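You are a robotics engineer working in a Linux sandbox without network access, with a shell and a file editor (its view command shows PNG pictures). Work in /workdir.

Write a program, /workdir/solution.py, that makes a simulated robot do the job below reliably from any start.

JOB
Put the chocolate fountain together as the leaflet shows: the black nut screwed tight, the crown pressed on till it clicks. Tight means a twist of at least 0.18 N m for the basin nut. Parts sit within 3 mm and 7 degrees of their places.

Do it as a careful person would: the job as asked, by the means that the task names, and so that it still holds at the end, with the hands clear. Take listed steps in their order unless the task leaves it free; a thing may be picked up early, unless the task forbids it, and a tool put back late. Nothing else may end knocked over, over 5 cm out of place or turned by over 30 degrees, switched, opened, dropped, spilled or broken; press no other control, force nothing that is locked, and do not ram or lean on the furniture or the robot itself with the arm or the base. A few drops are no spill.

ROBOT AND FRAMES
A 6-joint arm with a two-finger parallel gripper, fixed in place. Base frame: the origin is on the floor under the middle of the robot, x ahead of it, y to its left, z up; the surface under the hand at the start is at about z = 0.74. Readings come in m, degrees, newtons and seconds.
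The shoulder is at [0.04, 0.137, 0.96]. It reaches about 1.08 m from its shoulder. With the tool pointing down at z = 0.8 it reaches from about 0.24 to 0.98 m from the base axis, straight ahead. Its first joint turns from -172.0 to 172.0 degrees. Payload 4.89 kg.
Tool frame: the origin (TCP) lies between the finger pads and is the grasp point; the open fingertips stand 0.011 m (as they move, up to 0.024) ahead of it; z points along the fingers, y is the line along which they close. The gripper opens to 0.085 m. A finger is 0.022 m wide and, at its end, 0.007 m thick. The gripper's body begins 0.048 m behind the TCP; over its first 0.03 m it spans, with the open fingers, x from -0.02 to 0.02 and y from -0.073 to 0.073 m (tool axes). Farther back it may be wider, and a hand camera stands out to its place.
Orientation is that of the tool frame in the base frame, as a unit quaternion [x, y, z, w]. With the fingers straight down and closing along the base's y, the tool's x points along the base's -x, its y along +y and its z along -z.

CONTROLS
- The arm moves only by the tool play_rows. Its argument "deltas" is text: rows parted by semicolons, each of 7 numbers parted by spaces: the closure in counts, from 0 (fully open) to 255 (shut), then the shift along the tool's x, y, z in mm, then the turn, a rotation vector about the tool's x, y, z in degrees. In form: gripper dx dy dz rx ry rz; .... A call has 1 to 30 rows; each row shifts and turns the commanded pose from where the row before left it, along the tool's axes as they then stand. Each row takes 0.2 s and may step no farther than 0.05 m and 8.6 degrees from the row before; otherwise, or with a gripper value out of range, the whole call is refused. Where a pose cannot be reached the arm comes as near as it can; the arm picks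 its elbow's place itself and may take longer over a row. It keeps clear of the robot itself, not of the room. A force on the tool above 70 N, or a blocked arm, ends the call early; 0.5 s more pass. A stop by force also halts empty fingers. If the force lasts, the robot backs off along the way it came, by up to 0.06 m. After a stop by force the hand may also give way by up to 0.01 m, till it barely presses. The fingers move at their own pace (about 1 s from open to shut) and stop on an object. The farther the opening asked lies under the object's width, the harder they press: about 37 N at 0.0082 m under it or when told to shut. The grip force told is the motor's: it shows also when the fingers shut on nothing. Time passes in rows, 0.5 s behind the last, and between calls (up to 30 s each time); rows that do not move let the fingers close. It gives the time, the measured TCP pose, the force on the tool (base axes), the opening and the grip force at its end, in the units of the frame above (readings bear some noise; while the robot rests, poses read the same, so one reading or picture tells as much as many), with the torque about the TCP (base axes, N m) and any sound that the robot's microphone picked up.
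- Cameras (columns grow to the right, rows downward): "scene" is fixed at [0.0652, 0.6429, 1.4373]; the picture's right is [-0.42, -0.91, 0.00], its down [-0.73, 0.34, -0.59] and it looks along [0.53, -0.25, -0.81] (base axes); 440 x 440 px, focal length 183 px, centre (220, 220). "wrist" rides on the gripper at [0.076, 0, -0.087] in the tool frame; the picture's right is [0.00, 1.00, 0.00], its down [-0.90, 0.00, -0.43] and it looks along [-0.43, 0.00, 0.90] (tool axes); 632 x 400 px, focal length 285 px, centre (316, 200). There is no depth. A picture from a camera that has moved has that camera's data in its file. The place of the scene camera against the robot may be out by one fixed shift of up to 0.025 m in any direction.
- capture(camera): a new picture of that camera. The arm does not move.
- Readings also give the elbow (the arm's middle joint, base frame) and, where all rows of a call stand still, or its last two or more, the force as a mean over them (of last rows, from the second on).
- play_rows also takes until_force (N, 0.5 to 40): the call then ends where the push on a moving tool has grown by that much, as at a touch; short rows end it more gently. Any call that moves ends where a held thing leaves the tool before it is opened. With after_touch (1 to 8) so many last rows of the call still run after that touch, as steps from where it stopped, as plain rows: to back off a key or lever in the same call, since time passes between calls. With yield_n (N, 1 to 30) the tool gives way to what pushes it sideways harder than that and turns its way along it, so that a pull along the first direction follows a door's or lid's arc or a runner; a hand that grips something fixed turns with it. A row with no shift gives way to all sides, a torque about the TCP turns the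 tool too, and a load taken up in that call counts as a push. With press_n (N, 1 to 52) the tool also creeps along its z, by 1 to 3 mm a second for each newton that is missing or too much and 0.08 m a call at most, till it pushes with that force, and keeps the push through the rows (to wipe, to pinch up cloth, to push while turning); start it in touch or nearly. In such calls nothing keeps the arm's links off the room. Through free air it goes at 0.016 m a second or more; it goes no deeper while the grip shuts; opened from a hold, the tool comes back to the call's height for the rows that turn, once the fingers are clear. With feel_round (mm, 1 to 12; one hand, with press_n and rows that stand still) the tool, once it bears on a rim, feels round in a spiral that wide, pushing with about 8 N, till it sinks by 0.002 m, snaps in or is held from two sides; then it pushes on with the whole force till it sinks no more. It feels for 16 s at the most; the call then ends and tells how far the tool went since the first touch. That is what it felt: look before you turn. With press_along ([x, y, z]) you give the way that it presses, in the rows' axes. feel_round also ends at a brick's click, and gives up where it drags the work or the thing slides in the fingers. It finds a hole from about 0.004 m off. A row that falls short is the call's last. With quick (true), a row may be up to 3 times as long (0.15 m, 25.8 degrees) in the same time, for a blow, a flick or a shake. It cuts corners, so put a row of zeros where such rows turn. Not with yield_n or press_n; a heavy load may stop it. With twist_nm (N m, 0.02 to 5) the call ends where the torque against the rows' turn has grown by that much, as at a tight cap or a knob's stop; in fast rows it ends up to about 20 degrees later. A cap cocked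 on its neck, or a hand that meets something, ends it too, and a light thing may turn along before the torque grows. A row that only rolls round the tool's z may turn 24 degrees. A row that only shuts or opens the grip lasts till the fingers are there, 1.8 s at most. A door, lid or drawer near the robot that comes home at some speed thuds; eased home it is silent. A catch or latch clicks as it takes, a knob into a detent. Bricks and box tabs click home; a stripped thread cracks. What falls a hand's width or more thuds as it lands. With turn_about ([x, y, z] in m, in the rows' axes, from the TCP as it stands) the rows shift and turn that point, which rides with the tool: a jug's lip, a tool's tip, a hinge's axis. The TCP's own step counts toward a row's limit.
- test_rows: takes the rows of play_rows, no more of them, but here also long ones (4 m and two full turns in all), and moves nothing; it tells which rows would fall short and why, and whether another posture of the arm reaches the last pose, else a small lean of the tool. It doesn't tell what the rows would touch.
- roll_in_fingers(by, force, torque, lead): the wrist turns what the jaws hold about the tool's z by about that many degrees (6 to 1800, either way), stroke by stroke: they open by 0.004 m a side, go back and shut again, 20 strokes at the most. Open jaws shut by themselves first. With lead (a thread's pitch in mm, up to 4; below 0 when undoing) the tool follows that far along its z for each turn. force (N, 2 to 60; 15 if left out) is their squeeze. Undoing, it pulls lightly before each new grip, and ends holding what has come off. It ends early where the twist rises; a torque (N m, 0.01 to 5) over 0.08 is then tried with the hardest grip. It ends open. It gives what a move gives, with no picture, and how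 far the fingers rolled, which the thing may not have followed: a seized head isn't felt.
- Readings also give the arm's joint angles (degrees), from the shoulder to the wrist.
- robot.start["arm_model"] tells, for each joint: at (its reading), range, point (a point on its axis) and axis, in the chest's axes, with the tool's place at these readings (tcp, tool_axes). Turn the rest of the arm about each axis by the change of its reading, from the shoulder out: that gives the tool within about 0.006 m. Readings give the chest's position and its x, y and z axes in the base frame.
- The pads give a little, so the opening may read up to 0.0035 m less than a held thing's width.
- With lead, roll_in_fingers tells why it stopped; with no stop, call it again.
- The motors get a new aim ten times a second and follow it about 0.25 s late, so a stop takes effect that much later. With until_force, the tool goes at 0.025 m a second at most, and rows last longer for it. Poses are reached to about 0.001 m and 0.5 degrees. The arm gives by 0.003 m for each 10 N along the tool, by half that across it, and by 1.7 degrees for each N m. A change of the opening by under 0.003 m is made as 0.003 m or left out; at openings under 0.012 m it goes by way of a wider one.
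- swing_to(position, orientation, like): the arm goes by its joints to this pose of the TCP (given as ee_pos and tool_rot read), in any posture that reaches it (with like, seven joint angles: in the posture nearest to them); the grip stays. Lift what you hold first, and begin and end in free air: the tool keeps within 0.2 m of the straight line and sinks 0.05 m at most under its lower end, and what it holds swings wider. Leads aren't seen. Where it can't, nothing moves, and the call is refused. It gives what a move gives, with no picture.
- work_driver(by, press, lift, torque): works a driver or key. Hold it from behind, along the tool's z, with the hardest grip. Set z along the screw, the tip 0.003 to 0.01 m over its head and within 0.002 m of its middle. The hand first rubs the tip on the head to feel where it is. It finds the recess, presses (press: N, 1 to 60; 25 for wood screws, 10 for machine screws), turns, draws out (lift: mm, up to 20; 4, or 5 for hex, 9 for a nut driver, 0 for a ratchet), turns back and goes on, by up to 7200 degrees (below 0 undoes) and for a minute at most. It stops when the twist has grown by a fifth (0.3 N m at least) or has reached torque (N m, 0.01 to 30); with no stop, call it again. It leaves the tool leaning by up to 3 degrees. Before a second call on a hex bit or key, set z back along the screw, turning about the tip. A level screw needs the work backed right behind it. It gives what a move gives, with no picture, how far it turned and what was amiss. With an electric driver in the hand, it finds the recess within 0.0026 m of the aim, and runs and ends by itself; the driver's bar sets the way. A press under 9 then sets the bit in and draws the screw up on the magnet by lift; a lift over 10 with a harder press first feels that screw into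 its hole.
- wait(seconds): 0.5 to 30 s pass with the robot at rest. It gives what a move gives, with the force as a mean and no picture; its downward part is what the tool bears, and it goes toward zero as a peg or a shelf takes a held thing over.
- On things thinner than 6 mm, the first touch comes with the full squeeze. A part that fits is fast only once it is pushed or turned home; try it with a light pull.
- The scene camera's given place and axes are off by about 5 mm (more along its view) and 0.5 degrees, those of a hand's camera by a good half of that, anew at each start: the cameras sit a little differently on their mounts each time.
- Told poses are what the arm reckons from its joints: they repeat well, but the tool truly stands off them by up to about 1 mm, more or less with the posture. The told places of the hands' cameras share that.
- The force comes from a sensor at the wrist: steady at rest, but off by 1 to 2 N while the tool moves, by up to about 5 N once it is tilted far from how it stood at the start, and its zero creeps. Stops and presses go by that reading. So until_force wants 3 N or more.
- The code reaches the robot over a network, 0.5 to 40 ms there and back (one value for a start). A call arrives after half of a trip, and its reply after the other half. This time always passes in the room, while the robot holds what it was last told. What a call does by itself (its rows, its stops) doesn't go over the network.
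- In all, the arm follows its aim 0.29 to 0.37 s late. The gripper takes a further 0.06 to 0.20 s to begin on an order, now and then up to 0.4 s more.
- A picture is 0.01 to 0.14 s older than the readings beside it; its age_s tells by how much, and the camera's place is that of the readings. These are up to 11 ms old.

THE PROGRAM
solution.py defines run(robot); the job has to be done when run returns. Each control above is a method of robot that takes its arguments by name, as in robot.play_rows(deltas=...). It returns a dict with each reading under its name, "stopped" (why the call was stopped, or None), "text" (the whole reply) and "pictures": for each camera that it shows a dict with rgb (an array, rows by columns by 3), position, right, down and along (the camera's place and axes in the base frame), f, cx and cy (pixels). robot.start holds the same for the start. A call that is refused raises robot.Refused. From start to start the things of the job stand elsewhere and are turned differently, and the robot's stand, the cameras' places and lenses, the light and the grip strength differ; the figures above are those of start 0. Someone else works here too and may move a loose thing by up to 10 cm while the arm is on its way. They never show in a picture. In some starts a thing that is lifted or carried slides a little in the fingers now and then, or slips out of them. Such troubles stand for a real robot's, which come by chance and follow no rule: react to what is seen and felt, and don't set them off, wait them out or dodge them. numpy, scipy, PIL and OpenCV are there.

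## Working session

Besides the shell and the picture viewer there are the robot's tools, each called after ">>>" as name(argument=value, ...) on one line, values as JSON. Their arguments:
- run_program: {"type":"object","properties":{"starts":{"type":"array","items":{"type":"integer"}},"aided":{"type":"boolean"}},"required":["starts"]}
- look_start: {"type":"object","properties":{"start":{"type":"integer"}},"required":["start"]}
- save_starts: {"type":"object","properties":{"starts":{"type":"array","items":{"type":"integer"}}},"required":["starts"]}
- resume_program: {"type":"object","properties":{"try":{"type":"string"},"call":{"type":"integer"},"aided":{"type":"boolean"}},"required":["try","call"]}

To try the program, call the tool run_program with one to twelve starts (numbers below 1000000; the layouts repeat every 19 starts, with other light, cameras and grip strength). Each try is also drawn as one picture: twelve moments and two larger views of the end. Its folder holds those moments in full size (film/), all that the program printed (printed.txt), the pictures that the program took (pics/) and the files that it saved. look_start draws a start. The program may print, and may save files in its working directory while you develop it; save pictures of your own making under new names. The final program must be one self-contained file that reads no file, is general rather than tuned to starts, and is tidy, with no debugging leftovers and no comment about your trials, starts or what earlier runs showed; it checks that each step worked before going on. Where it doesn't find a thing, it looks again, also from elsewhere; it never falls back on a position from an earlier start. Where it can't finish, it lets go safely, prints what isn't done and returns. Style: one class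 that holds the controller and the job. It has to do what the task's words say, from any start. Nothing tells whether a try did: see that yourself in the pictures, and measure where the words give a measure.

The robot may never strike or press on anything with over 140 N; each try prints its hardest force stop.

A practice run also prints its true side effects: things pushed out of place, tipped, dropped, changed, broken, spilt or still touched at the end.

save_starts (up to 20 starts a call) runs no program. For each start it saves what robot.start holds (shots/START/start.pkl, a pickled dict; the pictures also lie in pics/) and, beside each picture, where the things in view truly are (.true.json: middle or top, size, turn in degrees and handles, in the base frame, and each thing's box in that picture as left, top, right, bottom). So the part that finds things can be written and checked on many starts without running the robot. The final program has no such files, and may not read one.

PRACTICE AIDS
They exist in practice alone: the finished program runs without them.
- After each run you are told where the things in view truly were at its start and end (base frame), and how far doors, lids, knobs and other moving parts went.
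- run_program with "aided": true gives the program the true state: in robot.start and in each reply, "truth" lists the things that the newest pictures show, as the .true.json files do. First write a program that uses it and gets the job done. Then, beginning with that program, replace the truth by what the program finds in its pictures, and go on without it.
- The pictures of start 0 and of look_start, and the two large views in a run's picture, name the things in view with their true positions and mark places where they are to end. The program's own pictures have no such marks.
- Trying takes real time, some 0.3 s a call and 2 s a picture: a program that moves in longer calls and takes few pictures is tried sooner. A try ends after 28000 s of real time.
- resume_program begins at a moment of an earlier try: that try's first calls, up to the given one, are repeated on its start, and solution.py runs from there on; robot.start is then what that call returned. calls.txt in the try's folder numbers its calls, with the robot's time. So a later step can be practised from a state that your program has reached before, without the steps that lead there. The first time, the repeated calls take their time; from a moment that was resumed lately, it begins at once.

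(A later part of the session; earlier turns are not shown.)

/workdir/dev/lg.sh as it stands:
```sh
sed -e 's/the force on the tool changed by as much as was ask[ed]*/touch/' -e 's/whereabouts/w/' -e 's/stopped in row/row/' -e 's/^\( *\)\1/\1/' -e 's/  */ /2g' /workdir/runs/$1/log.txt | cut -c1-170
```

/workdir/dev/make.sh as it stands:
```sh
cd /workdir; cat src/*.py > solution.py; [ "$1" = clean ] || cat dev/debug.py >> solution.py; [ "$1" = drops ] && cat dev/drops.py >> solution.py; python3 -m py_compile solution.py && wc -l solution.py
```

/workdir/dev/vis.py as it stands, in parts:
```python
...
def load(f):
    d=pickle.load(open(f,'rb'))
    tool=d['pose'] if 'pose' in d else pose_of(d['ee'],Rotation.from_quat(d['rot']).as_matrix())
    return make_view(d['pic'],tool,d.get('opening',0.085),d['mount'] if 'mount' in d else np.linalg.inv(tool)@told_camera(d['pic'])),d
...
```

```bash
cd /workdir; grep -hE "^ *! c" runs/0{29,33,35}*/log.txt | sed -E 's/^ *! c[0-9]+ //; s/ F \[.*//; s/row [0-9]+/row N/; s/[0-9.]+/#/g' | sort | uniq -c | sort -rn; for r in runs/0{29,33,35}*; do grep -A1 "twist_holds" $r/log.txt | grep -oE "row [0-9]+|Tz [-0-9.]+" | tr '\n' ' '; echo -n "| "; done; echo; sed -n 1,215p src/b_vision.py
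```

```text
    159 stopped in row N: the force on the tool changed by as much as was ask 
     40 stopped in row N: the force on the tool changed by as much as was aske 
     25 the twist at the wrist rose to the torque asked for 
     25 stopped in row N: the torque grew by the amount asked; the commanded p 
     15 stopped in row N: the force on the tool changed by as much as was ask snap
     11 stopped in row N: the held thing left the tool; the commanded pose is  
     10 None snap
      4 stopped in row N: it sank and bears again, or is held from two sides; 
      2 stopped in row N: the held thing left the tool; the commanded pose is  thud
      1 stopped in row N: the held thing left the tool; the commanded pose is thud
row 3 Tz -0.18 | row 3 Tz -0.22 | row 3 Tz -0.21 | | row 3 Tz -0.23 | row 3 Tz -0.22 | row 3 Tz -0.27 | row 3 Tz -0.28 | row 3 Tz -0.2 | row 3 Tz -0.23 | row 2 Tz -0.21 | row 4 Tz -0.07 | row 3 Tz -0.23 | row 3 Tz -0.22 | row 3 Tz -0.22 | row 3 Tz -0.2 | row 3 Tz -0.22 | row 3 Tz -0.26 | row 2 Tz -0.21 | row 2 Tz -0.23 | row 3 Tz -0.21 | row 4 Tz -0.13 | row 3 Tz -0.23 | row 3 Tz -0.26 | row 3 Tz -0.25 | row 3 Tz -0.22 | 


# ---------------------------------------------------------------- edges in pictures

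# The edges that show, in mm: rings as (radius, height), upright walls as (radius, bottom, top).
RINGS = {
    'base': [(69.5, 55), (54.1, 74.5), (10.5, 97.3), (7.3, 97.3)],
    'basin': [(84.4, 43.3), (80.3, 43.3), (12.8, 3.4)],
    'nut': [(16.3, 0), (12.6, 0), (15.9, 13.1), (12.6, 13.1)],
    'tower': [(24.5, 0), (24.5, 52), (21.5, 55), (21.5, 88), (18.5, 91), (18.5, 121), (15.5, 124), (15.4, 156.5),
              (12.6, 157.3)],
    'auger': [(6.2, 177.3), (3, 0)],
    'stand': [(13, 66)],
    'large tier': [(64, 0.3), (26.2, 26), (25.2, 42), (22.1, 42), (22.2, 23.5)],
    'medium tier': [(49.9, 0.1), (23.2, 21.1), (22.2, 37.1), (19.1, 37.1), (19.2, 18.4)],
    'small tier': [(37.9, 0.4), (20.1, 17.5), (19.2, 33.4), (16.1, 33.4), (16.1, 15.1)],
    'crown': [(19.3, 0), (16, 0), (28, 19.2), (27.9, 32.2), (26.1, 32.2), (18.4, 13.3), (9.4, 13.2)],
}
WALLS = {
    'base': [(69.8, 8, 55), (12, 78, 95)],
    'nut': [(16.8, 0, 13)],
    'tower': [(24.5, 0, 52), (21.5, 55, 88), (18.5, 91, 121), (15.5, 124, 157)],
    'auger': [(6.5, 159.5, 177), (4.1, 1, 26), (5.1, 28, 156)],
    'large tier': [(25.2, 27, 42)],
    'medium tier': [(22.2, 22, 37)],
    'small tier': [(19.2, 18.5, 33)],
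    'crown': [(19.3, 0, 10), (28, 19, 32)],
}
FLIGHT_RADIUS, FLIGHT_PITCH, FLIGHT_THICKNESS, FLIGHT_SPAN = 11.3, 16.3, 1.5, (34, 149)

# slopes: the brightness gradients; ridges: thin edges by their doubled direction.
View = namedtuple('View', 'camera tool opening focal centre rgb slopes ridges')
Fit = namedtuple('Fit', 'share count bodies')


def told_camera(picture):
    axes = np.column_stack([picture['right'], picture['down'], picture['along']])
    return pose_of(picture['position'], Rotation.from_matrix(axes).as_matrix())


def make_view(picture, tool, opening, mount):
    light = np.log(picture['rgb'].astype(np.float32) + 12)
    dx, dy = (ndimage.gaussian_filter(light, (0.8, 0.8, 0), order=order) for order in ((0, 1, 0), (1, 0, 0)))
    doubled = ((dx + 1j * dy) ** 2).mean(-1)
    strength, angle = np.sqrt(np.abs(doubled)), np.angle(doubled) / 2
    rows, columns = np.indices(strength.shape, np.float32)
    near, far = ([cv2.remap(strength, columns + d * np.cos(angle), rows + d * np.sin(angle), cv2.INTER_LINEAR)
                  for d in (-reach, reach)] for reach in (1, 3))
    sharp = np.maximum(strength - np.minimum(*far), 0) * (strength >= np.maximum(*near))
    ridges = np.exp(2j * angle) * sharp ** 4 / (sharp ** 4 + (0.008 + 1.5 * np.median(strength)) ** 4)
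    return View(tool @ mount, tool, opening, picture['f'],
                np.array([picture['cx'], picture['cy']]) - 0.5, picture['rgb'], np.dstack([dx, dy]),
                np.dstack([ridges.real, ridges.imag]).astype(np.float32))


def project(view, points):
    local = (points - view.camera[:3, 3]) @ view.camera[:3, :3]
    return local[..., :2] / np.maximum(local[..., 2:], 1e-4) * view.focal + view.centre


def project_edges(view, points, tangents):
    """The pixels of points on edges, and the edges' normals in the picture."""
    pixels = project(view, points)
    return pixels, unit(project(view, points + 1e-4 * tangents) - pixels) @ [[0, -1], [1, 0]]


def sample(image, pixels):
    """The image's values at the pixels; zero outside it."""
    flat = np.clip(pixels, -10, 10000).reshape(-1, 2).astype(np.float32)
    padded = np.pad(flat, ((0, -len(flat) % 512 or 512), (0, 0))).reshape(-1, 512, 2)
    values = cv2.remap(image, padded, None, cv2.INTER_LINEAR).reshape(-1, *image.shape[2:])
    return values[:len(flat)].reshape(pixels.shape[:-1] + image.shape[2:])


def free_pixels(view):
    """One where the fingers aren't in the way."""
    y, z = view.opening / 2 / MM, fingertip(view.opening) / MM
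    links = [[(y, z - 3), (y + 7.5, z - 3), (y + 7.5, z - 45), (y, z - 45)],
             [(y + 4, z - 15), (y + 11, z - 15), (y + 12, z - 50), (y + 12, z - 75), (y + 3, z - 75)],
             [(y + 10, z - 51), (y + 27, z - 44), (70, -52), (70, -70), (y + 10, -70)]]
    mask = np.zeros(view.rgb.shape[:2], np.uint8)
    mask[4:-14, 4:-4] = 1
    for outline in links:
        for side in (-1, 1):
            corners = np.array([(x, side * y, z) for y, z in outline for x in (-11, 11)]) * MM
            hull = cv2.convexHull(np.round(project(view, carried(view.tool, corners))).astype(np.int32))
            cv2.fillConvexPoly(mask, hull, 0)
            cv2.polylines(mask, [hull], True, 0, 4)
    return mask


def edges_of(body, view, spacing):
    """Points on the body's edges as the view has them, `spacing` pixels apart, and the edges' directions."""
    eye = (view.camera[:3, 3] - foot_of(body)) @ body.pose[:3, :3] / MM
    lines, points, tangents = [], [], []

    def count(length, middle):
        return int(length * view.focal / spacing / max(np.linalg.norm(eye - middle), 80)) + 3

    for radius, height in RINGS.get(body.name, ()):
        angles = np.linspace(0, 2 * np.pi, count(2 * np.pi * radius, height * UP) + 5, endpoint=False)
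        points.append(radius * level(angles) + height * UP)
        tangents.append(level(angles + np.pi / 2))
    for radius, bottom, top in WALLS.get(body.name, ()):
        if math.hypot(*eye[:2]) > 1.2 * radius:
            for side in (-1, 1):
                out = radius * level(math.atan2(eye[1], eye[0]) + side * math.acos(radius / math.hypot(*eye[:2])))
                lines.append((out + bottom * UP, out + top * UP))
    if body.name == 'flights':
        heights = np.linspace(*FLIGHT_SPAN, count(300, 100 * UP))
        angles = 2 * np.pi * heights / FLIGHT_PITCH
        for side in (-0.5, 0.5):
            points.append(FLIGHT_RADIUS * level(angles) + (heights[:, None] + side * FLIGHT_THICKNESS) * UP)
            tangents.append(unit(2 * np.pi * FLIGHT_RADIUS * level(angles + np.pi / 2) + FLIGHT_PITCH * UP))
    if body.name == 'stand':
        low = np.array([(-1, -1, 0), (1, -1, 0), (1, 1, 0), (-1, 1, 0)]) * STAND_WIDTH / 2 / MM
        high = low + STAND_HEIGHT / MM * UP
        lines += [*zip(high, np.roll(high, 1, axis=0)), *zip(low, np.roll(low, 1, axis=0)), *zip(low, high)]
    if body.name == 'leaflet':
        across = np.array([BOARD_WIDTH / 2, 0, 0])
        top = BOARD_LENGTH * np.array([0, math.sin(BOARD_LEAN), math.cos(BOARD_LEAN)])
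        corners = np.array([-across, across, across + top, top - across]) / MM
        lines += zip(corners, np.roll(corners, 1, axis=0))
    for a, b in lines:
        middle = (a + b) / 2
        run = np.linspace(a, b, count(np.linalg.norm(np.cross(b - a, unit(eye - middle))), middle))[1:-1]
        points.append(run)
        tangents.append(np.broadcast_to(unit(b - a), run.shape))
    return carried(body.pose, np.concatenate(points) * MM), np.concatenate(tangents) @ body.pose[:3, :3].T


def in_sight(points, eye, bodies, margin=-0.6 * MM):
    """Which points no body hides from the eye, by marching along their rays. A lying auger is seen into."""
    clear = np.ones(len(points), bool)
    rays, lengths = unit(eye - points), np.linalg.norm(eye - points, axis=1)
    for body in bodies:
        body = Body('shaft', body.pose) if body.name == 'auger' and is_lying(body) else body
        live, gone = np.flatnonzero(clear), np.full(clear.sum(), 1.2 * MM)
        while len(live):
            gap = distance_to(body, points[live] + gone[:, None] * rays[live])
            clear[live[gap < margin]] = False
            gone += np.maximum(gap, 1.2 * MM + 0.01 * gone)
            going = (gap >= margin) & (gone < lengths[live])
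            live, gone = live[going], gone[going]
    return clear


def visible_edges(view, bodies, others=(), spacing=4):
    """The bodies' edge points that the view shows, with their pixels and the edges' normals in the picture."""
    free, found = free_pixels(view), []
    hiding = [body for body in (*bodies, *others) if body.name in OUTLINES]
    for body in bodies:
        points, tangents = edges_of(body, view, spacing)
        keep = sample(free, project(view, points)) > 0
        keep[keep] = in_sight(points[keep], view.camera[:3, 3], hiding)
        found.append(np.hstack([points, tangents])[keep])
    points, tangents = np.hsplit(np.concatenate(found), 2)
    return (points, *project_edges(view, points, tangents))


def pixel_rates(view, points, normals):
    """How many pixels each edge moves along its normal for a metre's shift of its point."""
    local = (points - view.camera[:3, 3]) @ view.camera[:3, :3]
    rates = np.column_stack([normals, -(normals * local[:, :2]).sum(1) / local[:, 2]]) * view.focal / local[:, 2:]
    return rates @ view.camera[:3, :3].T


def twist_rates(points, rates, frame):
    return np.hstack([rates @ frame[:3, :3], np.cross(points - frame[:3, 3], rates) @ frame[:3, :3]])


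def edge_offsets(view, pixels, normals, reach):
    """How far along its normal the picture's edge lies from each pixel, and a weight for it (zero for none)."""
    steps = np.arange(-reach - 0.5, reach + 0.51, 0.5)
    slopes = sample(view.slopes, pixels[:, None] + steps[:, None] * normals[:, None])
    nx, ny = normals[:, None, :1], normals[:, None, 1:]
    across = np.sqrt(((slopes[..., :3] * nx + slopes[..., 3:] * ny) ** 2).mean(-1))
    along = np.sqrt(((slopes[..., :3] * ny - slopes[..., 3:] * nx) ** 2).mean(-1))
    before, here, after = across[:, :-2], across[:, 1:-1], across[:, 2:]
    trust = (here > before) * (here >= after) * here ** 2 / (here ** 2 + 8 * along[:, 1:-1] ** 2 + 0.02 ** 2)
    best = np.arange(len(pixels)), np.argmax(trust * np.sqrt(here) * np.exp(-(steps[1:-1] / reach) ** 2), axis=1)
    curve = np.minimum(before[best] - 2 * here[best] + after[best], -1e-9)
    return steps[1:-1][best[1]] + np.clip(0.25 * (before[best] - after[best]) / curve, -0.25, 0.25), trust[best]


def robust_solve(rates, offsets, trust, spread, so_far, scale):
    """The change of some unknowns that lays the edges on the picture's; `spread` is how far they may be off."""
    free = np.asarray(spread) > 0
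    rates, stiffness = rates[:, free], (1.5 / np.asarray(spread)[free]) ** 2
    change, weights = np.zeros(len(free)), trust
    for _ in range(6):
        change[free] = np.linalg.solve((rates.T * weights) @ rates + np.diag(stiffness),
                                       (rates.T * weights) @ offsets - stiffness * so_far[free])
        weights = trust / (1 + ((offsets - rates @ change[free]) / scale) ** 2)
    return change


def agreement(view, pixels, normals, blur):
    """About 1 where the picture has an edge with this normal within `blur` pixels, about 0 in clutter."""
    ridges = sample(cv2.GaussianBlur(view.ridges, (0, 0), blur) * (2.5 * blur), pixels)
    nx, ny = normals[..., 0], normals[..., 1]
    return np.minimum(ridges[..., 0] * (nx ** 2 - ny ** 2) + ridges[..., 1] * 2 * nx * ny, 1)


def borne_out(sights, bodies):
    """The bodies' edge points in all the sights, and how well the pictures agree with each.

    A sight is a view together with the other bodies that may be in the way in it.
    """
    found = []
    for view, others in sights:
        points, pixels, normals = visible_edges(view, bodies, others)
        near = np.linalg.norm(points - view.camera[:3, 3], axis=1) < 0.17
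        loosely, closely = (agreement(view, pixels, normals, blur) for blur in (1.8, 1))
        found.append((points, np.where(near, loosely, closely)))
```

```bash
cd /workdir; for r in 033_start63 035_start73 035_start72 029_start49; do echo == $r; bash dev/lg.sh $r | sed -n '/^tighten/,/^install tower/p' | grep -E "!|measure_seat"; done
```

```text
== 033_start63
   ! c97 the twist at the wrist rose to the torque asked for F [0.2, -0.5, 0.3] Tz 0.0 gap 0.0505
   ! c100 row 4: the torque grew by the amount asked; the commanded p F [-0.2, -0.5, 0.4] Tz -0.07 gap 0.0334
 measure_seat nut True 0.72/112 lost False err[0.5 0.1 0.2] tilt 0/0 
== 035_start73
   ! c97 the twist at the wrist rose to the torque asked for F [-0.5, 0.3, 0.3] Tz -0.01 gap 0.05
   ! c100 row 4: the torque grew by the amount asked; the commanded p F [-0.7, 1.2, -0.2] Tz -0.13 gap 0.0333
 measure_seat nut True 0.59/109 lost False err[0.5 1.6 0.2] tilt 0/0 
== 035_start72
   ! c97 the twist at the wrist rose to the torque asked for F [-0.2, 0.4, 0.5] Tz 0.0 gap 0.0508
   ! c100 row 3: the torque grew by the amount asked; the commanded p F [1.0, -1.5, 0.5] Tz -0.21 gap 0.0341
 measure_seat nut True 0.68/108 lost False err[ 0.6 -0.2 -0.5] tilt 0/0 
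== 029_start49
   ! c74 the twist at the wrist rose to the torque asked for F [0.5, 0.1, 0.1] Tz -0.01 gap 0.0493
   ! c77 row 3: the torque grew by the amount asked; the commanded p F [-0.1, 0.9, -0.4] Tz -0.18 gap 0.0328
 measure_seat nut True 0.70/108 lost False err[ 0.1 0.6 -0.7] tilt 0/0 
```

```bash
cd /workdir; bash dev/make.sh clean; awk 'length>120' solution.py; grep -nE "truth|pickle|open\(|debug|start [0-9]" solution.py; python -m pyflakes solution.py 2>/dev/null; md5sum solution.py
```

```text
1558 solution.py
eeeb27bdc45acc97ebe95ee64da7a99f  solution.py
```

>>> run_program(starts=[1000,1001,1002,1003,1004,1005,1006,1007,1008,1009])

```text
start 1000: the program ran to its end; ended at 536 s after 274 calls; force stops 0; side effects: none; picture: runs/037_start1000/film.png
truly, at the start (base frame, m): fountain base middle [0.431, 0.565, 0.788], turned 85.0 degrees; fountain basin middle [0.221, 0.535, 0.761], turned 177.0 degrees; fountain tower middle [0.258, 0.81, 0.819], turned 34.0 degrees; white auger middle [0.734, 0.731, 0.835], turned -90.0 degrees; large fountain tier middle [0.809, 0.578, 0.761], turned 1.0 degrees; medium fountain tier middle [0.627, 0.69, 0.758], turned -96.0 degrees; small fountain tier middle [0.487, 0.706, 0.756], turned 77.0 degrees; basin nut middle [0.534, 0.428, 0.746], turned 154.0 degrees; fountain crown middle [0.352, 0.722, 0.756], turned -160.0 degrees; pink box lid flap middle [0.06, 0.44, 0.741], turned to 0.0 degrees (shut 90.0, open 0.0); pink box left lid wing middle [-0.039, 0.537, 0.741], turned to 0.0 degrees (shut 90.0, open 0.0); pink box lid middle [-0.042, 0.44, 0.741], turned to 0.0 degrees (shut 90.0, open 0.0); pink box right lid wing middle [-0.039, 0.343, 0.741], turned to 0.0 degrees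 (shut 90.0, open 0.0); pink box left back ear middle [-0.15, 0.547, 0.741], turned to 0.0 degrees (shut 90.0, open 0.0); pink box back wall middle [-0.149, 0.44, 0.741], turned to -0.0 degrees (shut 90.0, open 0.0); pink box left side middle [-0.262, 0.547, 0.741], turned to 0.0 degrees (shut 90.0, open 0.0)
truly, at the end (base frame, m): fountain base middle [0.431, 0.565, 0.788], turned 82.0 degrees; fountain basin middle [0.429, 0.565, 0.836], turned 163.0 degrees; fountain tower middle [0.429, 0.565, 0.897], turned 12.0 degrees; white auger middle [0.428, 0.565, 0.908], turned -82.0 degrees; large fountain tier middle [0.429, 0.565, 0.869], turned 15.0 degrees; medium fountain tier middle [0.429, 0.565, 0.908], turned -149.0 degrees; small fountain tier middle [0.429, 0.565, 0.942], turned -74.0 degrees; fountain crown middle [0.429, 0.565, 0.982], turned 124.0 degrees
truly, parts that move: pink box lid flap turns from 90 (shut) to 0 (open) degrees: 0 at the start, 0 to 0 on the way, 0 at the end; pink box left lid wing turns from 90 (shut) to 0 (open) degrees: 0 at the start, 0 to 0 on the way, 0 at the end; pink box lid turns from 90 (shut) to 0 (open) degrees: 0 at the start, 0 to 0 on the way, 0 at the end; pink box right lid wing turns from 90 (shut) to 0 (open) degrees: 0 at the start, 0 to 0 on the way, 0 at the end; pink box left back ear turns from 90 (shut) to 0 (open) degrees: 0 at the start, 0 to 0 on the way, 0 at the end; pink box back wall turns from 90 (shut) to 0 (open) degrees: -0 at the start, -0 to -0 on the way, -0 at the end; pink box left side turns from 90 (shut) to 0 (open) degrees: 0 at the start, 0 to 0 on the way, 0 at the end; pink box right back ear turns from 90 (shut) to 0 (open) degrees: 0 at the start, 0 to 0 on the way, 0 at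 the end
The basin is in place.
The nut is in place.
The tower is in place.
The auger is in place.
The large tier is in place.
The medium tier is in place.
The small tier is in place.
The crown is in place.
The fountain is together.

start 1001: the program ran to its end; ended at 519 s after 276 calls; force stops 0; side effects: none; picture: runs/037_start1001/film.png
truly, at the start (base frame, m): fountain base middle [0.313, 0.567, 0.788], turned -6.0 degrees; fountain basin middle [0.138, 0.367, 0.761], turned 83.0 degrees; fountain tower middle [0.028, 0.619, 0.819], turned 117.0 degrees; white auger middle [0.57, 0.674, 0.835], turned -108.0 degrees; large fountain tier middle [0.519, 0.469, 0.761], turned -158.0 degrees; medium fountain tier middle [0.413, 0.716, 0.758], turned 1.0 degrees; small fountain tier middle [0.255, 0.721, 0.756], turned -78.0 degrees; basin nut middle [0.284, 0.423, 0.746], turned 121.0 degrees; fountain crown middle [0.001, 0.788, 0.756], turned 101.0 degrees; pink box lid flap middle [-0.14, 0.39, 0.741], turned to 0.0 degrees (shut 90.0, open 0.0); pink box left lid wing middle [-0.239, 0.487, 0.741], turned to 0.0 degrees (shut 90.0, open 0.0); pink box lid middle [-0.242, 0.39, 0.741], turned to 0.0 degrees (shut 90.0, open 0.0)
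truly, at the end (base frame, m): fountain base middle [0.312, 0.567, 0.788], turned -11.0 degrees; fountain basin middle [0.313, 0.57, 0.836], turned 88.0 degrees; fountain tower middle [0.313, 0.57, 0.897], turned 87.0 degrees; white auger middle [0.312, 0.57, 0.908], turned -100.0 degrees; large fountain tier middle [0.313, 0.57, 0.869], turned -144.0 degrees; medium fountain tier middle [0.313, 0.57, 0.908], turned 65.0 degrees; small fountain tier middle [0.313, 0.57, 0.943], turned -82.0 degrees; fountain crown middle [0.313, 0.57, 0.982], turned 69.0 degrees
truly, parts that move: pink box lid flap turns from 90 (shut) to 0 (open) degrees: 0 at the start, 0 to 0 on the way, 0 at the end; pink box left lid wing turns from 90 (shut) to 0 (open) degrees: 0 at the start, 0 to 0 on the way, 0 at the end; pink box lid turns from 90 (shut) to 0 (open) degrees: 0 at the start, 0 to 0 on the way, 0 at the end; pink box right lid wing turns from 90 (shut) to 0 (open) degrees: 0 at the start, 0 to 0 on the way, 0 at the end; pink box back wall turns from 90 (shut) to 0 (open) degrees: -0 at the start, -0 to -0 on the way, -0 at the end; pink box left back ear turns from 90 (shut) to 0 (open) degrees: 0 at the start, 0 to 0 on the way, 0 at the end
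The basin is in place.
The nut is in place.
The tower is in place.
The auger is in place.
The large tier is in place.
The medium tier is in place.
The small tier is in place.
The crown is in place.
The fountain is together.

start 1002: the program ran to its end; ended at 535 s after 286 calls; force stops 0; side effects: none; picture: runs/037_start1002/film.png
truly, at the start (base frame, m): fountain base middle [0.465, 0.568, 0.788], turned 2.0 degrees; fountain basin middle [0.241, 0.482, 0.761], turned -150.0 degrees; fountain tower middle [0.189, 0.801, 0.819], turned 128.0 degrees; white auger middle [0.793, 0.642, 0.835], turned -87.0 degrees; large fountain tier middle [0.676, 0.51, 0.761], turned -105.0 degrees; medium fountain tier middle [0.594, 0.667, 0.758], turned -82.0 degrees; small fountain tier middle [0.306, 0.665, 0.756], turned -113.0 degrees; basin nut middle [0.565, 0.43, 0.746], turned -88.0 degrees; fountain crown middle [0.178, 0.681, 0.756], turned 34.0 degrees
truly, at the end (base frame, m): fountain base middle [0.465, 0.568, 0.788], turned -1.0 degrees; fountain basin middle [0.465, 0.571, 0.836], turned -167.0 degrees; fountain tower middle [0.466, 0.57, 0.897], turned 98.0 degrees; white auger middle [0.465, 0.57, 0.908], turned -73.0 degrees; large fountain tier middle [0.466, 0.571, 0.869], turned -97.0 degrees; medium fountain tier middle [0.466, 0.57, 0.907], turned -172.0 degrees; small fountain tier middle [0.466, 0.57, 0.943], turned -128.0 degrees; fountain crown middle [0.466, 0.57, 0.982], turned 2.0 degrees
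truly, parts that move: pink box lid flap turns from 90 (shut) to 0 (open) degrees: 0 at the start, 0 to 0 on the way, 0 at the end; pink box left lid wing turns from 90 (shut) to 0 (open) degrees: 0 at the start, 0 to 0 on the way, 0 at the end; pink box lid turns from 90 (shut) to 0 (open) degrees: 0 at the start, 0 to 0 on the way, 0 at the end; pink box right lid wing turns from 90 (shut) to 0 (open) degrees: 0 at the start, 0 to 0 on the way, 0 at the end; pink box left back ear turns from 90 (shut) to 0 (open) degrees: 0 at the start, 0 to 0 on the way, 0 at the end; pink box back wall turns from 90 (shut) to 0 (open) degrees: -0 at the start, -0 to -0 on the way, -0 at the end; pink box right back ear turns from 90 (shut) to 0 (open) degrees: 0 at the start, 0 to 0 on the way, 0 at the end
The basin is in place.
The nut is in place.
The tower is in place.
The auger is in place.
The large tier is in place.
The medium tier is in place.
The small tier is in place.
The crown is in place.
The fountain is together.

start 1003: the program ran to its end; ended at 533 s after 274 calls; force stops 0; side effects: none; picture: runs/037_start1003/film.png
truly, at the start (base frame, m): fountain base middle [0.334, 0.582, 0.788], turned -4.0 degrees; fountain basin middle [0.107, 0.524, 0.761], turned -88.0 degrees; fountain tower middle [0.083, 0.886, 0.819], turned 129.0 degrees; white auger middle [0.639, 0.805, 0.835], turned -73.0 degrees; large fountain tier middle [0.608, 0.53, 0.761], turned -96.0 degrees; medium fountain tier middle [0.501, 0.758, 0.758], turned -83.0 degrees; small fountain tier middle [0.326, 0.759, 0.756], turned -117.0 degrees; basin nut middle [0.451, 0.533, 0.746], turned 51.0 degrees; fountain crown middle [0.196, 0.754, 0.756], turned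 90.0 degrees; pink box lid flap middle [-0.09, 0.44, 0.741], turned to 0.0 degrees (shut 90.0, open 0.0); pink box left lid wing middle [-0.189, 0.537, 0.741], turned to 0.0 degrees (shut 90.0, open 0.0); pink box lid middle [-0.192, 0.44, 0.741], turned to 0.0 degrees (shut 90.0, open 0.0); pink box right lid wing middle [-0.189, 0.343, 0.741], turned to 0.0 degrees (shut 90.0, open 0.0)
truly, at the end (base frame, m): fountain base middle [0.334, 0.582, 0.788], turned -10.0 degrees; fountain basin middle [0.335, 0.585, 0.836], turned -119.0 degrees; fountain tower middle [0.336, 0.585, 0.897], turned 98.0 degrees; white auger middle [0.336, 0.585, 0.908], turned -65.0 degrees; large fountain tier middle [0.336, 0.585, 0.869], turned -82.0 degrees; medium fountain tier middle [0.336, 0.585, 0.907], turned -143.0 degrees; small fountain tier middle [0.336, 0.585, 0.943], turned -125.0 degrees; fountain crown middle [0.336, 0.585, 0.982], turned 37.0 degrees
truly, parts that move: pink box lid flap turns from 90 (shut) to 0 (open) degrees: 0 at the start, 0 to 0 on the way, 0 at the end; pink box left lid wing turns from 90 (shut) to 0 (open) degrees: 0 at the start, 0 to 0 on the way, 0 at the end; pink box lid turns from 90 (shut) to 0 (open) degrees: 0 at the start, 0 to 0 on the way, 0 at the end; pink box right lid wing turns from 90 (shut) to 0 (open) degrees: 0 at the start, 0 to 0 on the way, 0 at the end; pink box back wall turns from 90 (shut) to 0 (open) degrees: -0 at the start, -0 to -0 on the way, -0 at the end; pink box left back ear turns from 90 (shut) to 0 (open) degrees: 0 at the start, 0 to 0 on the way, 0 at the end; pink box right back ear turns from 90 (shut) to 0 (open) degrees: 0 at the start, 0 to 0 on the way, 0 at the end; pink box left side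 turns from 90 (shut) to 0 (open) degrees: 0 at the start, 0 to 0 on the way, 0 at the end
The basin is in place.
The nut is in place.
The tower is in place.
The auger is in place.
The large tier is in place.
The medium tier is in place.
The small tier is in place.
The crown is in place.
The fountain is together.

start 1004: the program ran to its end; ended at 543 s after 280 calls; force stops 0; side effects: none; picture: runs/037_start1004/film.png
truly, at the start (base frame, m): fountain base middle [0.395, 0.657, 0.788], turned -1.0 degrees; fountain basin middle [0.125, 0.629, 0.761], turned -115.0 degrees; fountain tower middle [0.236, 0.814, 0.819], turned 37.0 degrees; white auger middle [0.667, 0.784, 0.835], turned -99.0 degrees; large fountain tier middle [0.57, 0.452, 0.761], turned 15.0 degrees; medium fountain tier middle [0.561, 0.667, 0.758], turned -167.0 degrees; small fountain tier middle [0.517, 0.797, 0.756], turned -76.0 degrees; basin nut middle [0.687, 0.689, 0.746], turned 89.0 degrees; fountain crown middle [0.066, 0.833, 0.756], turned 37.0 degrees
truly, at the end (base frame, m): fountain base middle [0.395, 0.656, 0.788], turned -7.0 degrees; fountain basin middle [0.395, 0.659, 0.836], turned -141.0 degrees; fountain tower middle [0.396, 0.659, 0.897], turned 22.0 degrees; white auger middle [0.395, 0.658, 0.908], turned -90.0 degrees; large fountain tier middle [0.396, 0.659, 0.869], turned 38.0 degrees; medium fountain tier middle [0.396, 0.659, 0.908], turned 148.0 degrees; small fountain tier middle [0.396, 0.659, 0.942], turned -158.0 degrees; fountain crown middle [0.396, 0.659, 0.982], turned 8.0 degrees
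truly, parts that move: pink box lid flap turns from 90 (shut) to 0 (open) degrees: 0 at the start, 0 to 0 on the way, 0 at the end; pink box lid turns from 90 (shut) to 0 (open) degrees: 0 at the start, 0 to 0 on the way, 0 at the end; pink box right lid wing turns from 90 (shut) to 0 (open) degrees: 0 at the start, 0 to 0 on the way, 0 at the end; pink box left lid wing turns from 90 (shut) to 0 (open) degrees: 0 at the start, 0 to 0 on the way, 0 at the end; pink box back wall turns from 90 (shut) to 0 (open) degrees: -0 at the start, -0 to -0 on the way, -0 at the end; pink box right back ear turns from 90 (shut) to 0 (open) degrees: 0 at the start, 0 to 0 on the way, 0 at the end; pink box left back ear turns from 90 (shut) to 0 (open) degrees: 0 at the start, 0 to 0 on the way, 0 at the end
The basin is in place.
The nut is in place.
The tower is in place.
The auger is in place.
The large tier is in place.
The medium tier is in place.
The small tier is in place.
The crown is in place.
The fountain is together.

start 1005: the program ran to its end; ended at 561 s after 318 calls; force stops 0; side effects: none; picture: runs/037_start1005/film.png
truly, at the start (base frame, m): fountain base middle [0.384, 0.444, 0.788], turned 23.0 degrees; fountain basin middle [0.156, 0.539, 0.761], turned 176.0 degrees; fountain tower middle [0.264, 0.708, 0.819], turned -89.0 degrees; white auger middle [0.668, 0.71, 0.835], turned -117.0 degrees; large fountain tier middle [0.633, 0.577, 0.761], turned 91.0 degrees; medium fountain tier middle [0.493, 0.663, 0.758], turned -90.0 degrees; small fountain tier middle [0.351, 0.612, 0.756], turned -16.0 degrees; basin nut middle [0.571, 0.467, 0.746], turned 156.0 degrees; fountain crown middle [0.053, 0.776, 0.756], turned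 160.0 degrees
truly, at the end (base frame, m): fountain base middle [0.308, 0.472, 0.788], turned 14.0 degrees; fountain basin middle [0.308, 0.476, 0.836], turned 155.0 degrees; white auger middle [0.308, 0.474, 0.908], turned -110.0 degrees; large fountain tier middle [0.308, 0.475, 0.869], turned 75.0 degrees; medium fountain tier middle [0.308, 0.475, 0.908], turned -151.0 degrees; small fountain tier middle [0.308, 0.475, 0.943], turned 96.0 degrees; fountain crown middle [0.308, 0.475, 0.982], turned 123.0 degrees
truly, parts that move: pink box lid flap turns from 90 (shut) to 0 (open) degrees: 0 at the start, 0 to 0 on the way, 0 at the end; pink box left lid wing turns from 90 (shut) to 0 (open) degrees: 0 at the start, 0 to 0 on the way, 0 at the end; pink box lid turns from 90 (shut) to 0 (open) degrees: 0 at the start, 0 to 0 on the way, 0 at the end; pink box right lid wing turns from 90 (shut) to 0 (open) degrees: 0 at the start, 0 to 0 on the way, 0 at the end
The basin is in place.
The nut is in place.
The tower is in place.
The auger is in place.
The large tier is in place.
The medium tier is in place.
The small tier is in place.
The crown is in place.
The fountain is together.

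start 1006: the program ran to its end; ended at 624 s after 348 calls; force stops 0; side effects: none; picture: runs/037_start1006/film.png
truly, at the start (base frame, m): fountain base middle [0.307, 0.449, 0.788], turned 14.0 degrees; fountain basin middle [0.065, 0.559, 0.761], turned -101.0 degrees; fountain tower middle [0.041, 0.72, 0.819], turned 0.0 degrees; white auger middle [0.62, 0.673, 0.835], turned -118.0 degrees; large fountain tier middle [0.593, 0.451, 0.761], turned 119.0 degrees; medium fountain tier middle [0.488, 0.636, 0.758], turned -115.0 degrees; small fountain tier middle [0.266, 0.668, 0.756], turned -84.0 degrees; basin nut middle [0.442, 0.477, 0.746], turned -123.0 degrees; fountain crown middle [0.143, 0.731, 0.756], turned -96.0 degrees
truly, at the end (base frame, m): fountain base middle [0.306, 0.449, 0.788], turned 7.0 degrees; fountain basin middle [0.307, 0.452, 0.836], turned -128.0 degrees; white auger middle [0.305, 0.452, 0.908], turned -118.0 degrees; large fountain tier middle [0.306, 0.452, 0.869], turned 112.0 degrees; medium fountain tier middle [0.306, 0.451, 0.908], turned -177.0 degrees; small fountain tier middle [0.307, 0.452, 0.943], turned -25.0 degrees; fountain crown middle [0.306, 0.452, 0.982], turned 171.0 degrees
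truly, parts that move: pink box lid flap turns from 90 (shut) to 0 (open) degrees: 0 at the start, 0 to 0 on the way, 0 at the end; pink box left lid wing turns from 90 (shut) to 0 (open) degrees: 0 at the start, 0 to 0 on the way, 0 at the end; pink box lid turns from 90 (shut) to 0 (open) degrees: 0 at the start, 0 to 0 on the way, 0 at the end; pink box right lid wing turns from 90 (shut) to 0 (open) degrees: 0 at the start, 0 to 0 on the way, 0 at the end; pink box left back ear turns from 90 (shut) to 0 (open) degrees: 0 at the start, 0 to 0 on the way, 0 at the end; pink box back wall turns from 90 (shut) to 0 (open) degrees: -0 at the start, -0 to -0 on the way, -0 at the end; pink box right back ear turns from 90 (shut) to 0 (open) degrees: 0 at the start, 0 to 0 on the way, 0 at the end
The basin is in place.
The nut is in place.
The tower is in place.
The auger is in place.
The large tier is in place.
Trouble: the medium tier slipped out of the fingers.
The medium tier is in place.
The small tier is in place.
Trouble: the crown slipped out of the fingers.
The crown is in place.
The fountain is together.

start 1007: the program ran to its end; ended at 528 s after 281 calls; force stops 0; side effects: none; picture: runs/037_start1007/film.png
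truly, at the start (base frame, m): fountain base middle [0.492, 0.537, 0.788], turned -12.0 degrees; fountain basin middle [0.223, 0.529, 0.761], turned -45.0 degrees; fountain tower middle [0.386, 0.692, 0.819], turned 11.0 degrees; white auger middle [0.809, 0.721, 0.835], turned -95.0 degrees; large fountain tier middle [0.766, 0.494, 0.761], turned 36.0 degrees; medium fountain tier middle [0.689, 0.673, 0.758], turned -81.0 degrees; small fountain tier middle [0.542, 0.691, 0.756], turned 176.0 degrees; basin nut middle [0.813, 0.632, 0.746], turned -145.0 degrees; fountain crown middle [0.182, 0.787, 0.756], turned -41.0 degrees
truly, at the end (base frame, m): fountain base middle [0.491, 0.536, 0.788], turned -21.0 degrees; fountain basin middle [0.492, 0.539, 0.836], turned -70.0 degrees; fountain tower middle [0.492, 0.54, 0.897], turned -7.0 degrees; white auger middle [0.492, 0.54, 0.908], turned -94.0 degrees; large fountain tier middle [0.492, 0.54, 0.869], turned 37.0 degrees; medium fountain tier middle [0.492, 0.541, 0.908], turned -141.0 degrees; small fountain tier middle [0.492, 0.54, 0.943], turned -163.0 degrees; fountain crown middle [0.492, 0.54, 0.982], turned -76.0 degrees
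truly, parts that move: pink box lid flap turns from 90 (shut) to 0 (open) degrees: 0 at the start, 0 to 0 on the way, 0 at the end; pink box left lid wing turns from 90 (shut) to 0 (open) degrees: 0 at the start, 0 to 0 on the way, 0 at the end; pink box lid turns from 90 (shut) to 0 (open) degrees: 0 at the start, 0 to 0 on the way, 0 at the end; pink box left back ear turns from 90 (shut) to 0 (open) degrees: 0 at the start, 0 to 0 on the way, 0 at the end; pink box right lid wing turns from 90 (shut) to 0 (open) degrees: 0 at the start, 0 to 0 on the way, 0 at the end; pink box back wall turns from 90 (shut) to 0 (open) degrees: -0 at the start, -0 to -0 on the way, -0 at the end
The basin is in place.
The nut is in place.
The tower is in place.
The auger is in place.
The large tier is in place.
The medium tier is in place.
The small tier is in place.
The crown is in place.
The fountain is together.

start 1008: the program ran to its end; ended at 541 s after 282 calls; force stops 0; side effects: none; picture: runs/037_start1008/film.png
truly, at the start (base frame, m): fountain base middle [0.755, -0.069, 0.788], turned -123.0 degrees; fountain basin middle [0.676, 0.134, 0.761], turned 128.0 degrees; fountain tower middle [0.828, 0.218, 0.819], turned -139.0 degrees; white auger middle [1.13, -0.068, 0.835], turned -136.0 degrees; large fountain tier middle [0.867, -0.229, 0.761], turned 15.0 degrees; medium fountain tier middle [0.95, -0.023, 0.758], turned -144.0 degrees; small fountain tier middle [0.794, 0.355, 0.756], turned -144.0 degrees; basin nut middle [1.057, -0.129, 0.746], turned -168.0 degrees; fountain crown middle [0.827, 0.063, 0.756], turned -14.0 degrees
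truly, at the end (base frame, m): fountain base middle [0.754, -0.068, 0.788], turned -129.0 degrees; fountain basin middle [0.758, -0.07, 0.836], turned 115.0 degrees; fountain tower middle [0.758, -0.071, 0.897], turned -162.0 degrees; white auger middle [0.757, -0.071, 0.908], turned -150.0 degrees; large fountain tier middle [0.758, -0.071, 0.869], turned -30.0 degrees; medium fountain tier middle [0.757, -0.071, 0.907], turned -76.0 degrees; small fountain tier middle [0.757, -0.071, 0.943], turned -179.0 degrees; fountain crown middle [0.758, -0.071, 0.982], turned 38.0 degrees
truly, parts that move: pink box lid flap turns from 90 (shut) to 0 (open) degrees: 0 at the start, 0 to 0 on the way, 0 at the end; pink box left lid wing turns from 90 (shut) to 0 (open) degrees: 0 at the start, 0 to 0 on the way, 0 at the end; pink box lid turns from 90 (shut) to 0 (open) degrees: 0 at the start, 0 to 0 on the way, 0 at the end; pink box right lid wing turns from 90 (shut) to 0 (open) degrees: 0 at the start, 0 to 0 on the way, 0 at the end; pink box left back ear turns from 90 (shut) to 0 (open) degrees: 0 at the start, 0 to 0 on the way, 0 at the end; pink box back wall turns from 90 (shut) to 0 (open) degrees: -0 at the start, -0 to -0 on the way, -0 at the end
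The basin is in place.
The nut is in place.
The tower is in place.
The auger is in place.
The large tier is in place.
The medium tier is in place.
The small tier is in place.
The crown is in place.
The fountain is together.

start 1009: the program ran to its end; ended at 533 s after 276 calls; force stops 0; side effects: none; picture: runs/037_start1009/film.png
truly, at the start (base frame, m): fountain base middle [0.555, 0.533, 0.788], turned -5.0 degrees; fountain basin middle [0.342, 0.505, 0.761], turned -18.0 degrees; fountain tower middle [0.356, 0.662, 0.819], turned -64.0 degrees; white auger middle [0.806, 0.686, 0.835], turned -62.0 degrees; large fountain tier middle [0.744, 0.517, 0.761], turned -111.0 degrees; medium fountain tier middle [0.666, 0.71, 0.758], turned -98.0 degrees; small fountain tier middle [0.531, 0.711, 0.756], turned -43.0 degrees; basin nut middle [0.567, 0.391, 0.746], turned 109.0 degrees; fountain crown middle [0.27, 0.774, 0.756], turned -18.0 degrees; pink box left lid wing middle [-0.039, 0.487, 0.741], turned to 0.0 degrees (shut 90.0, open 0.0); pink box lid flap middle [0.06, 0.39, 0.741], turned to 0.0 degrees (shut 90.0, open 0.0); pink box lid middle [-0.042, 0.39, 0.741], turned to 0.0 degrees (shut 90.0, open 0.0)
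truly, at the end (base frame, m): fountain base middle [0.554, 0.533, 0.788], turned -10.0 degrees; fountain basin middle [0.555, 0.536, 0.836], turned -37.0 degrees; fountain tower middle [0.555, 0.535, 0.897], turned -79.0 degrees; white auger middle [0.555, 0.535, 0.908], turned -63.0 degrees; large fountain tier middle [0.555, 0.535, 0.869], turned -141.0 degrees; medium fountain tier middle [0.555, 0.536, 0.907], turned -173.0 degrees; small fountain tier middle [0.555, 0.536, 0.942], turned 40.0 degrees; fountain crown middle [0.555, 0.535, 0.982], turned -48.0 degrees
truly, parts that move: pink box left lid wing turns from 90 (shut) to 0 (open) degrees: 0 at the start, 0 to 0 on the way, 0 at the end; pink box lid flap turns from 90 (shut) to 0 (open) degrees: 0 at the start, 0 to 0 on the way, 0 at the end; pink box lid turns from 90 (shut) to 0 (open) degrees: 0 at the start, 0 to 0 on the way, 0 at the end; pink box right lid wing turns from 90 (shut) to 0 (open) degrees: 0 at the start, 0 to 0 on the way, 0 at the end; pink box left back ear turns from 90 (shut) to 0 (open) degrees: 0 at the start, 0 to 0 on the way, 0 at the end; pink box back wall turns from 90 (shut) to 0 (open) degrees: -0 at the start, -0 to -0 on the way, -0 at the end
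The basin is in place.
The nut is in place.
The tower is in place.
The auger is in place.
The large tier is in place.
The medium tier is in place.
The small tier is in place.
The crown is in place.
The fountain is together.
```

```bash
cd /workdir; md5sum solution.py; wc -l solution.py; ls runs | tail -15; ls runs/037_start1005; cat runs/037_start1005/printed.txt; cat runs/037_start1005/calls.txt | head -60
```

```text
eeeb27bdc45acc97ebe95ee64da7a99f  solution.py
1558 solution.py
035_start74
035_start75
035_start76
035_start77
036_start66
037_start1000
037_start1001
037_start1002
037_start1003
037_start1004
037_start1005
037_start1006
037_start1007
037_start1008
037_start1009
calls.txt
film
film.png
pics
printed.txt
solution.py
The basin is in place.
The nut is in place.
The tower is in place.
The auger is in place.
The large tier is in place.
The medium tier is in place.
The small tier is in place.
The crown is in place.
The fountain is together.
1 0.1 s test_rows
2 1.6 s play_rows
3 1.6 s capture
4 2.2 s test_rows
5 7.8 s play_rows
6 7.9 s capture
7 8.1 s test_rows
8 10.8 s play_rows
9 10.8 s capture
10 10.9 s test_rows
11 13.6 s play_rows
12 13.6 s capture
13 13.8 s test_rows
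14 16.9 s play_rows
15 16.9 s capture
16 17.0 s test_rows
17 20.7 s play_rows
18 20.8 s capture
19 20.9 s test_rows
20 24.4 s play_rows
21 24.4 s capture
22 25.5 s test_rows
23 30.4 s play_rows
24 30.4 s capture
25 30.6 s test_rows
26 34.3 s play_rows
27 34.3 s capture
28 34.5 s test_rows
29 38.0 s play_rows
30 38.0 s capture
31 38.2 s test_rows
32 42.7 s play_rows
33 42.7 s capture
34 74.6 s play_rows
35 75.2 s test_rows
36 77.9 s play_rows
37 78.0 s capture
38 78.2 s test_rows
39 79.3 s play_rows
40 79.4 s capture
41 81.0 s play_rows
42 81.0 s capture
43 82.7 s play_rows
44 83.9 s play_rows
45 84.5 s test_rows
46 85.8 s play_rows
47 85.8 s capture
48 86.1 s test_rows
49 87.2 s play_rows
50 87.2 s capture
51 88.8 s play_rows
52 88.9 s capture
53 90.6 s play_rows
54 91.7 s play_rows
55 92.3 s test_rows
56 93.6 s play_rows
57 93.6 s capture
58 93.9 s test_rows
59 95.0 s play_rows
60 95.0 s capture
```

View /workdir/runs/037_start1005/film.png

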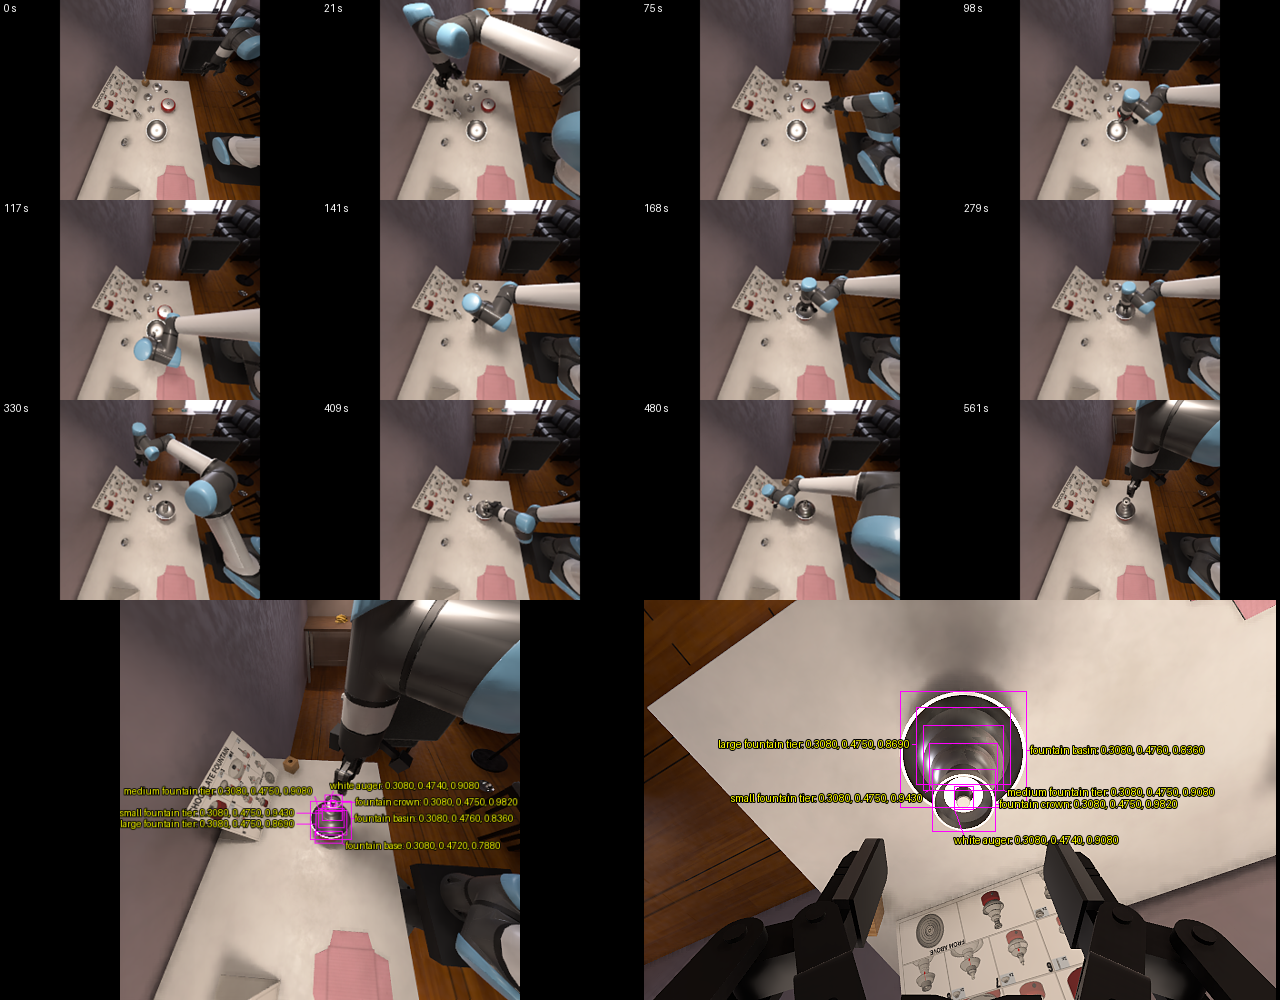

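```bash
cd /workdir; sed -n 60,110p runs/037_start1005/calls.txt; ls runs/037_start1005/pics | head -80; ls runs/037_start1005/film
```

```text
60 95.0 s capture
61 96.7 s play_rows
62 96.7 s capture
63 98.4 s play_rows
64 99.6 s play_rows
65 100.1 s test_rows
66 101.4 s play_rows
67 101.5 s capture
68 101.7 s test_rows
69 103.0 s play_rows
70 103.1 s capture
71 104.6 s play_rows
72 104.7 s capture
73 106.4 s play_rows
74 107.6 s play_rows
75 108.0 s test_rows
76 110.3 s play_rows
77 110.3 s capture
78 110.6 s test_rows
79 111.9 s play_rows
80 111.9 s capture
81 114.0 s play_rows
82 115.7 s play_rows
83 115.8 s capture
84 117.1 s play_rows
85 118.8 s play_rows
86 120.7 s play_rows
87 122.0 s test_rows
88 126.5 s play_rows
89 126.6 s capture
90 128.3 s test_rows
91 130.0 s play_rows
92 130.0 s capture
93 130.8 s test_rows
94 133.2 s play_rows
95 133.2 s capture
96 135.2 s play_rows
97 137.8 s play_rows
98 137.9 s capture
99 139.9 s play_rows
100 141.4 s play_rows
101 142.2 s test_rows
102 143.3 s play_rows
103 143.3 s capture
104 145.8 s play_rows
105 146.5 s test_rows
106 150.6 s play_rows
107 150.6 s capture
108 150.9 s test_rows
109 152.0 s play_rows
110 152.0 s capture
000_scene.json
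000_scene.png
000_wrist.json
000_wrist.png
003_wrist.json
003_wrist.png
007_wrist.json
007_wrist.png
010_wrist.json
010_wrist.png
014_wrist.json
014_wrist.png
017_wrist.json
017_wrist.png
021_wrist.json
021_wrist.png
024_wrist.json
024_wrist.png
028_wrist.json
028_wrist.png
031_wrist.json
031_wrist.png
035_wrist.json
035_wrist.png
038_wrist.json
038_wrist.png
043_wrist.json
043_wrist.png
046_wrist.json
046_wrist.png
049_wrist.json
049_wrist.png
054_wrist.json
054_wrist.png
058_wrist.json
058_wrist.png
060_wrist.json
060_wrist.png
066_wrist.json
066_wrist.png
069_wrist.json
069_wrist.png
071_wrist.json
071_wrist.png
077_wrist.json
077_wrist.png
080_wrist.json
080_wrist.png
083_wrist.json
083_wrist.png
089_wrist.json
089_wrist.png
092_wrist.json
092_wrist.png
095_wrist.json
095_wrist.png
103_wrist.json
103_wrist.png
106_wrist.json
106_wrist.png
110_wrist.json
110_wrist.png
113_wrist.json
113_wrist.png
119_wrist.json
119_wrist.png
124_wrist.json
124_wrist.png
127_wrist.json
127_wrist.png
130_wrist.json
130_wrist.png
137_wrist.json
137_wrist.png
141_wrist.json
141_wrist.png
144_wrist.json
144_wrist.png
150_wrist.json
150_wrist.png
00_0s.png
01_21s.png
02_75s.png
03_98s.png
04_117s.png
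05_141s.png
06_168s.png
07_279s.png
08_330s.png
09_409s.png
10_480s.png
11_561s.png
```

```bash
cd /workdir; python3 - <<'E'
import json,glob,numpy as np,cv2
fs=sorted(glob.glob('runs/037_start1005/pics/*_wrist.png'))
sel=[f for f in fs if 38<=int(f.split('/')[-1][:3])<=106]
tiles=[]
for f in sel:
    j=json.load(open(f[:-4]+'.json'))
    im=cv2.imread(f)
    c=j if 'position' in j else list(j.values())[0]
    P=np.array(c['position']);r=np.array(c['right']);d=np.array(c['down']);a=np.array(c['along'])
    for p,col in (((0.384,0.444,0.80),(0,255,0)),((0.308,0.472,0.80),(255,255,0))):
        v=np.array(p)-P
        if v@a>0.01:
            cv2.drawMarker(im,(int(c['cx']+c['f']*(v@r)/(v@a)),int(c['cy']+c['f']*(v@d)/(v@a))),col,cv2.MARKER_CROSS,30,3)
    cv2.putText(im,f.split('/')[-1][:3]+' cam %.2f %.2f %.2f'%tuple(P),(5,30),0,0.9,(0,255,255),2)
    tiles.append(cv2.resize(im,(379,240)))
while len(tiles)%4: tiles.append(tiles[0]*0)
cv2.imwrite('/tmp/m1005.png',np.vstack([np.hstack(tiles[i:i+4]) for i in range(0,len(tiles),4)]))
E
```

```text
(no output)
```

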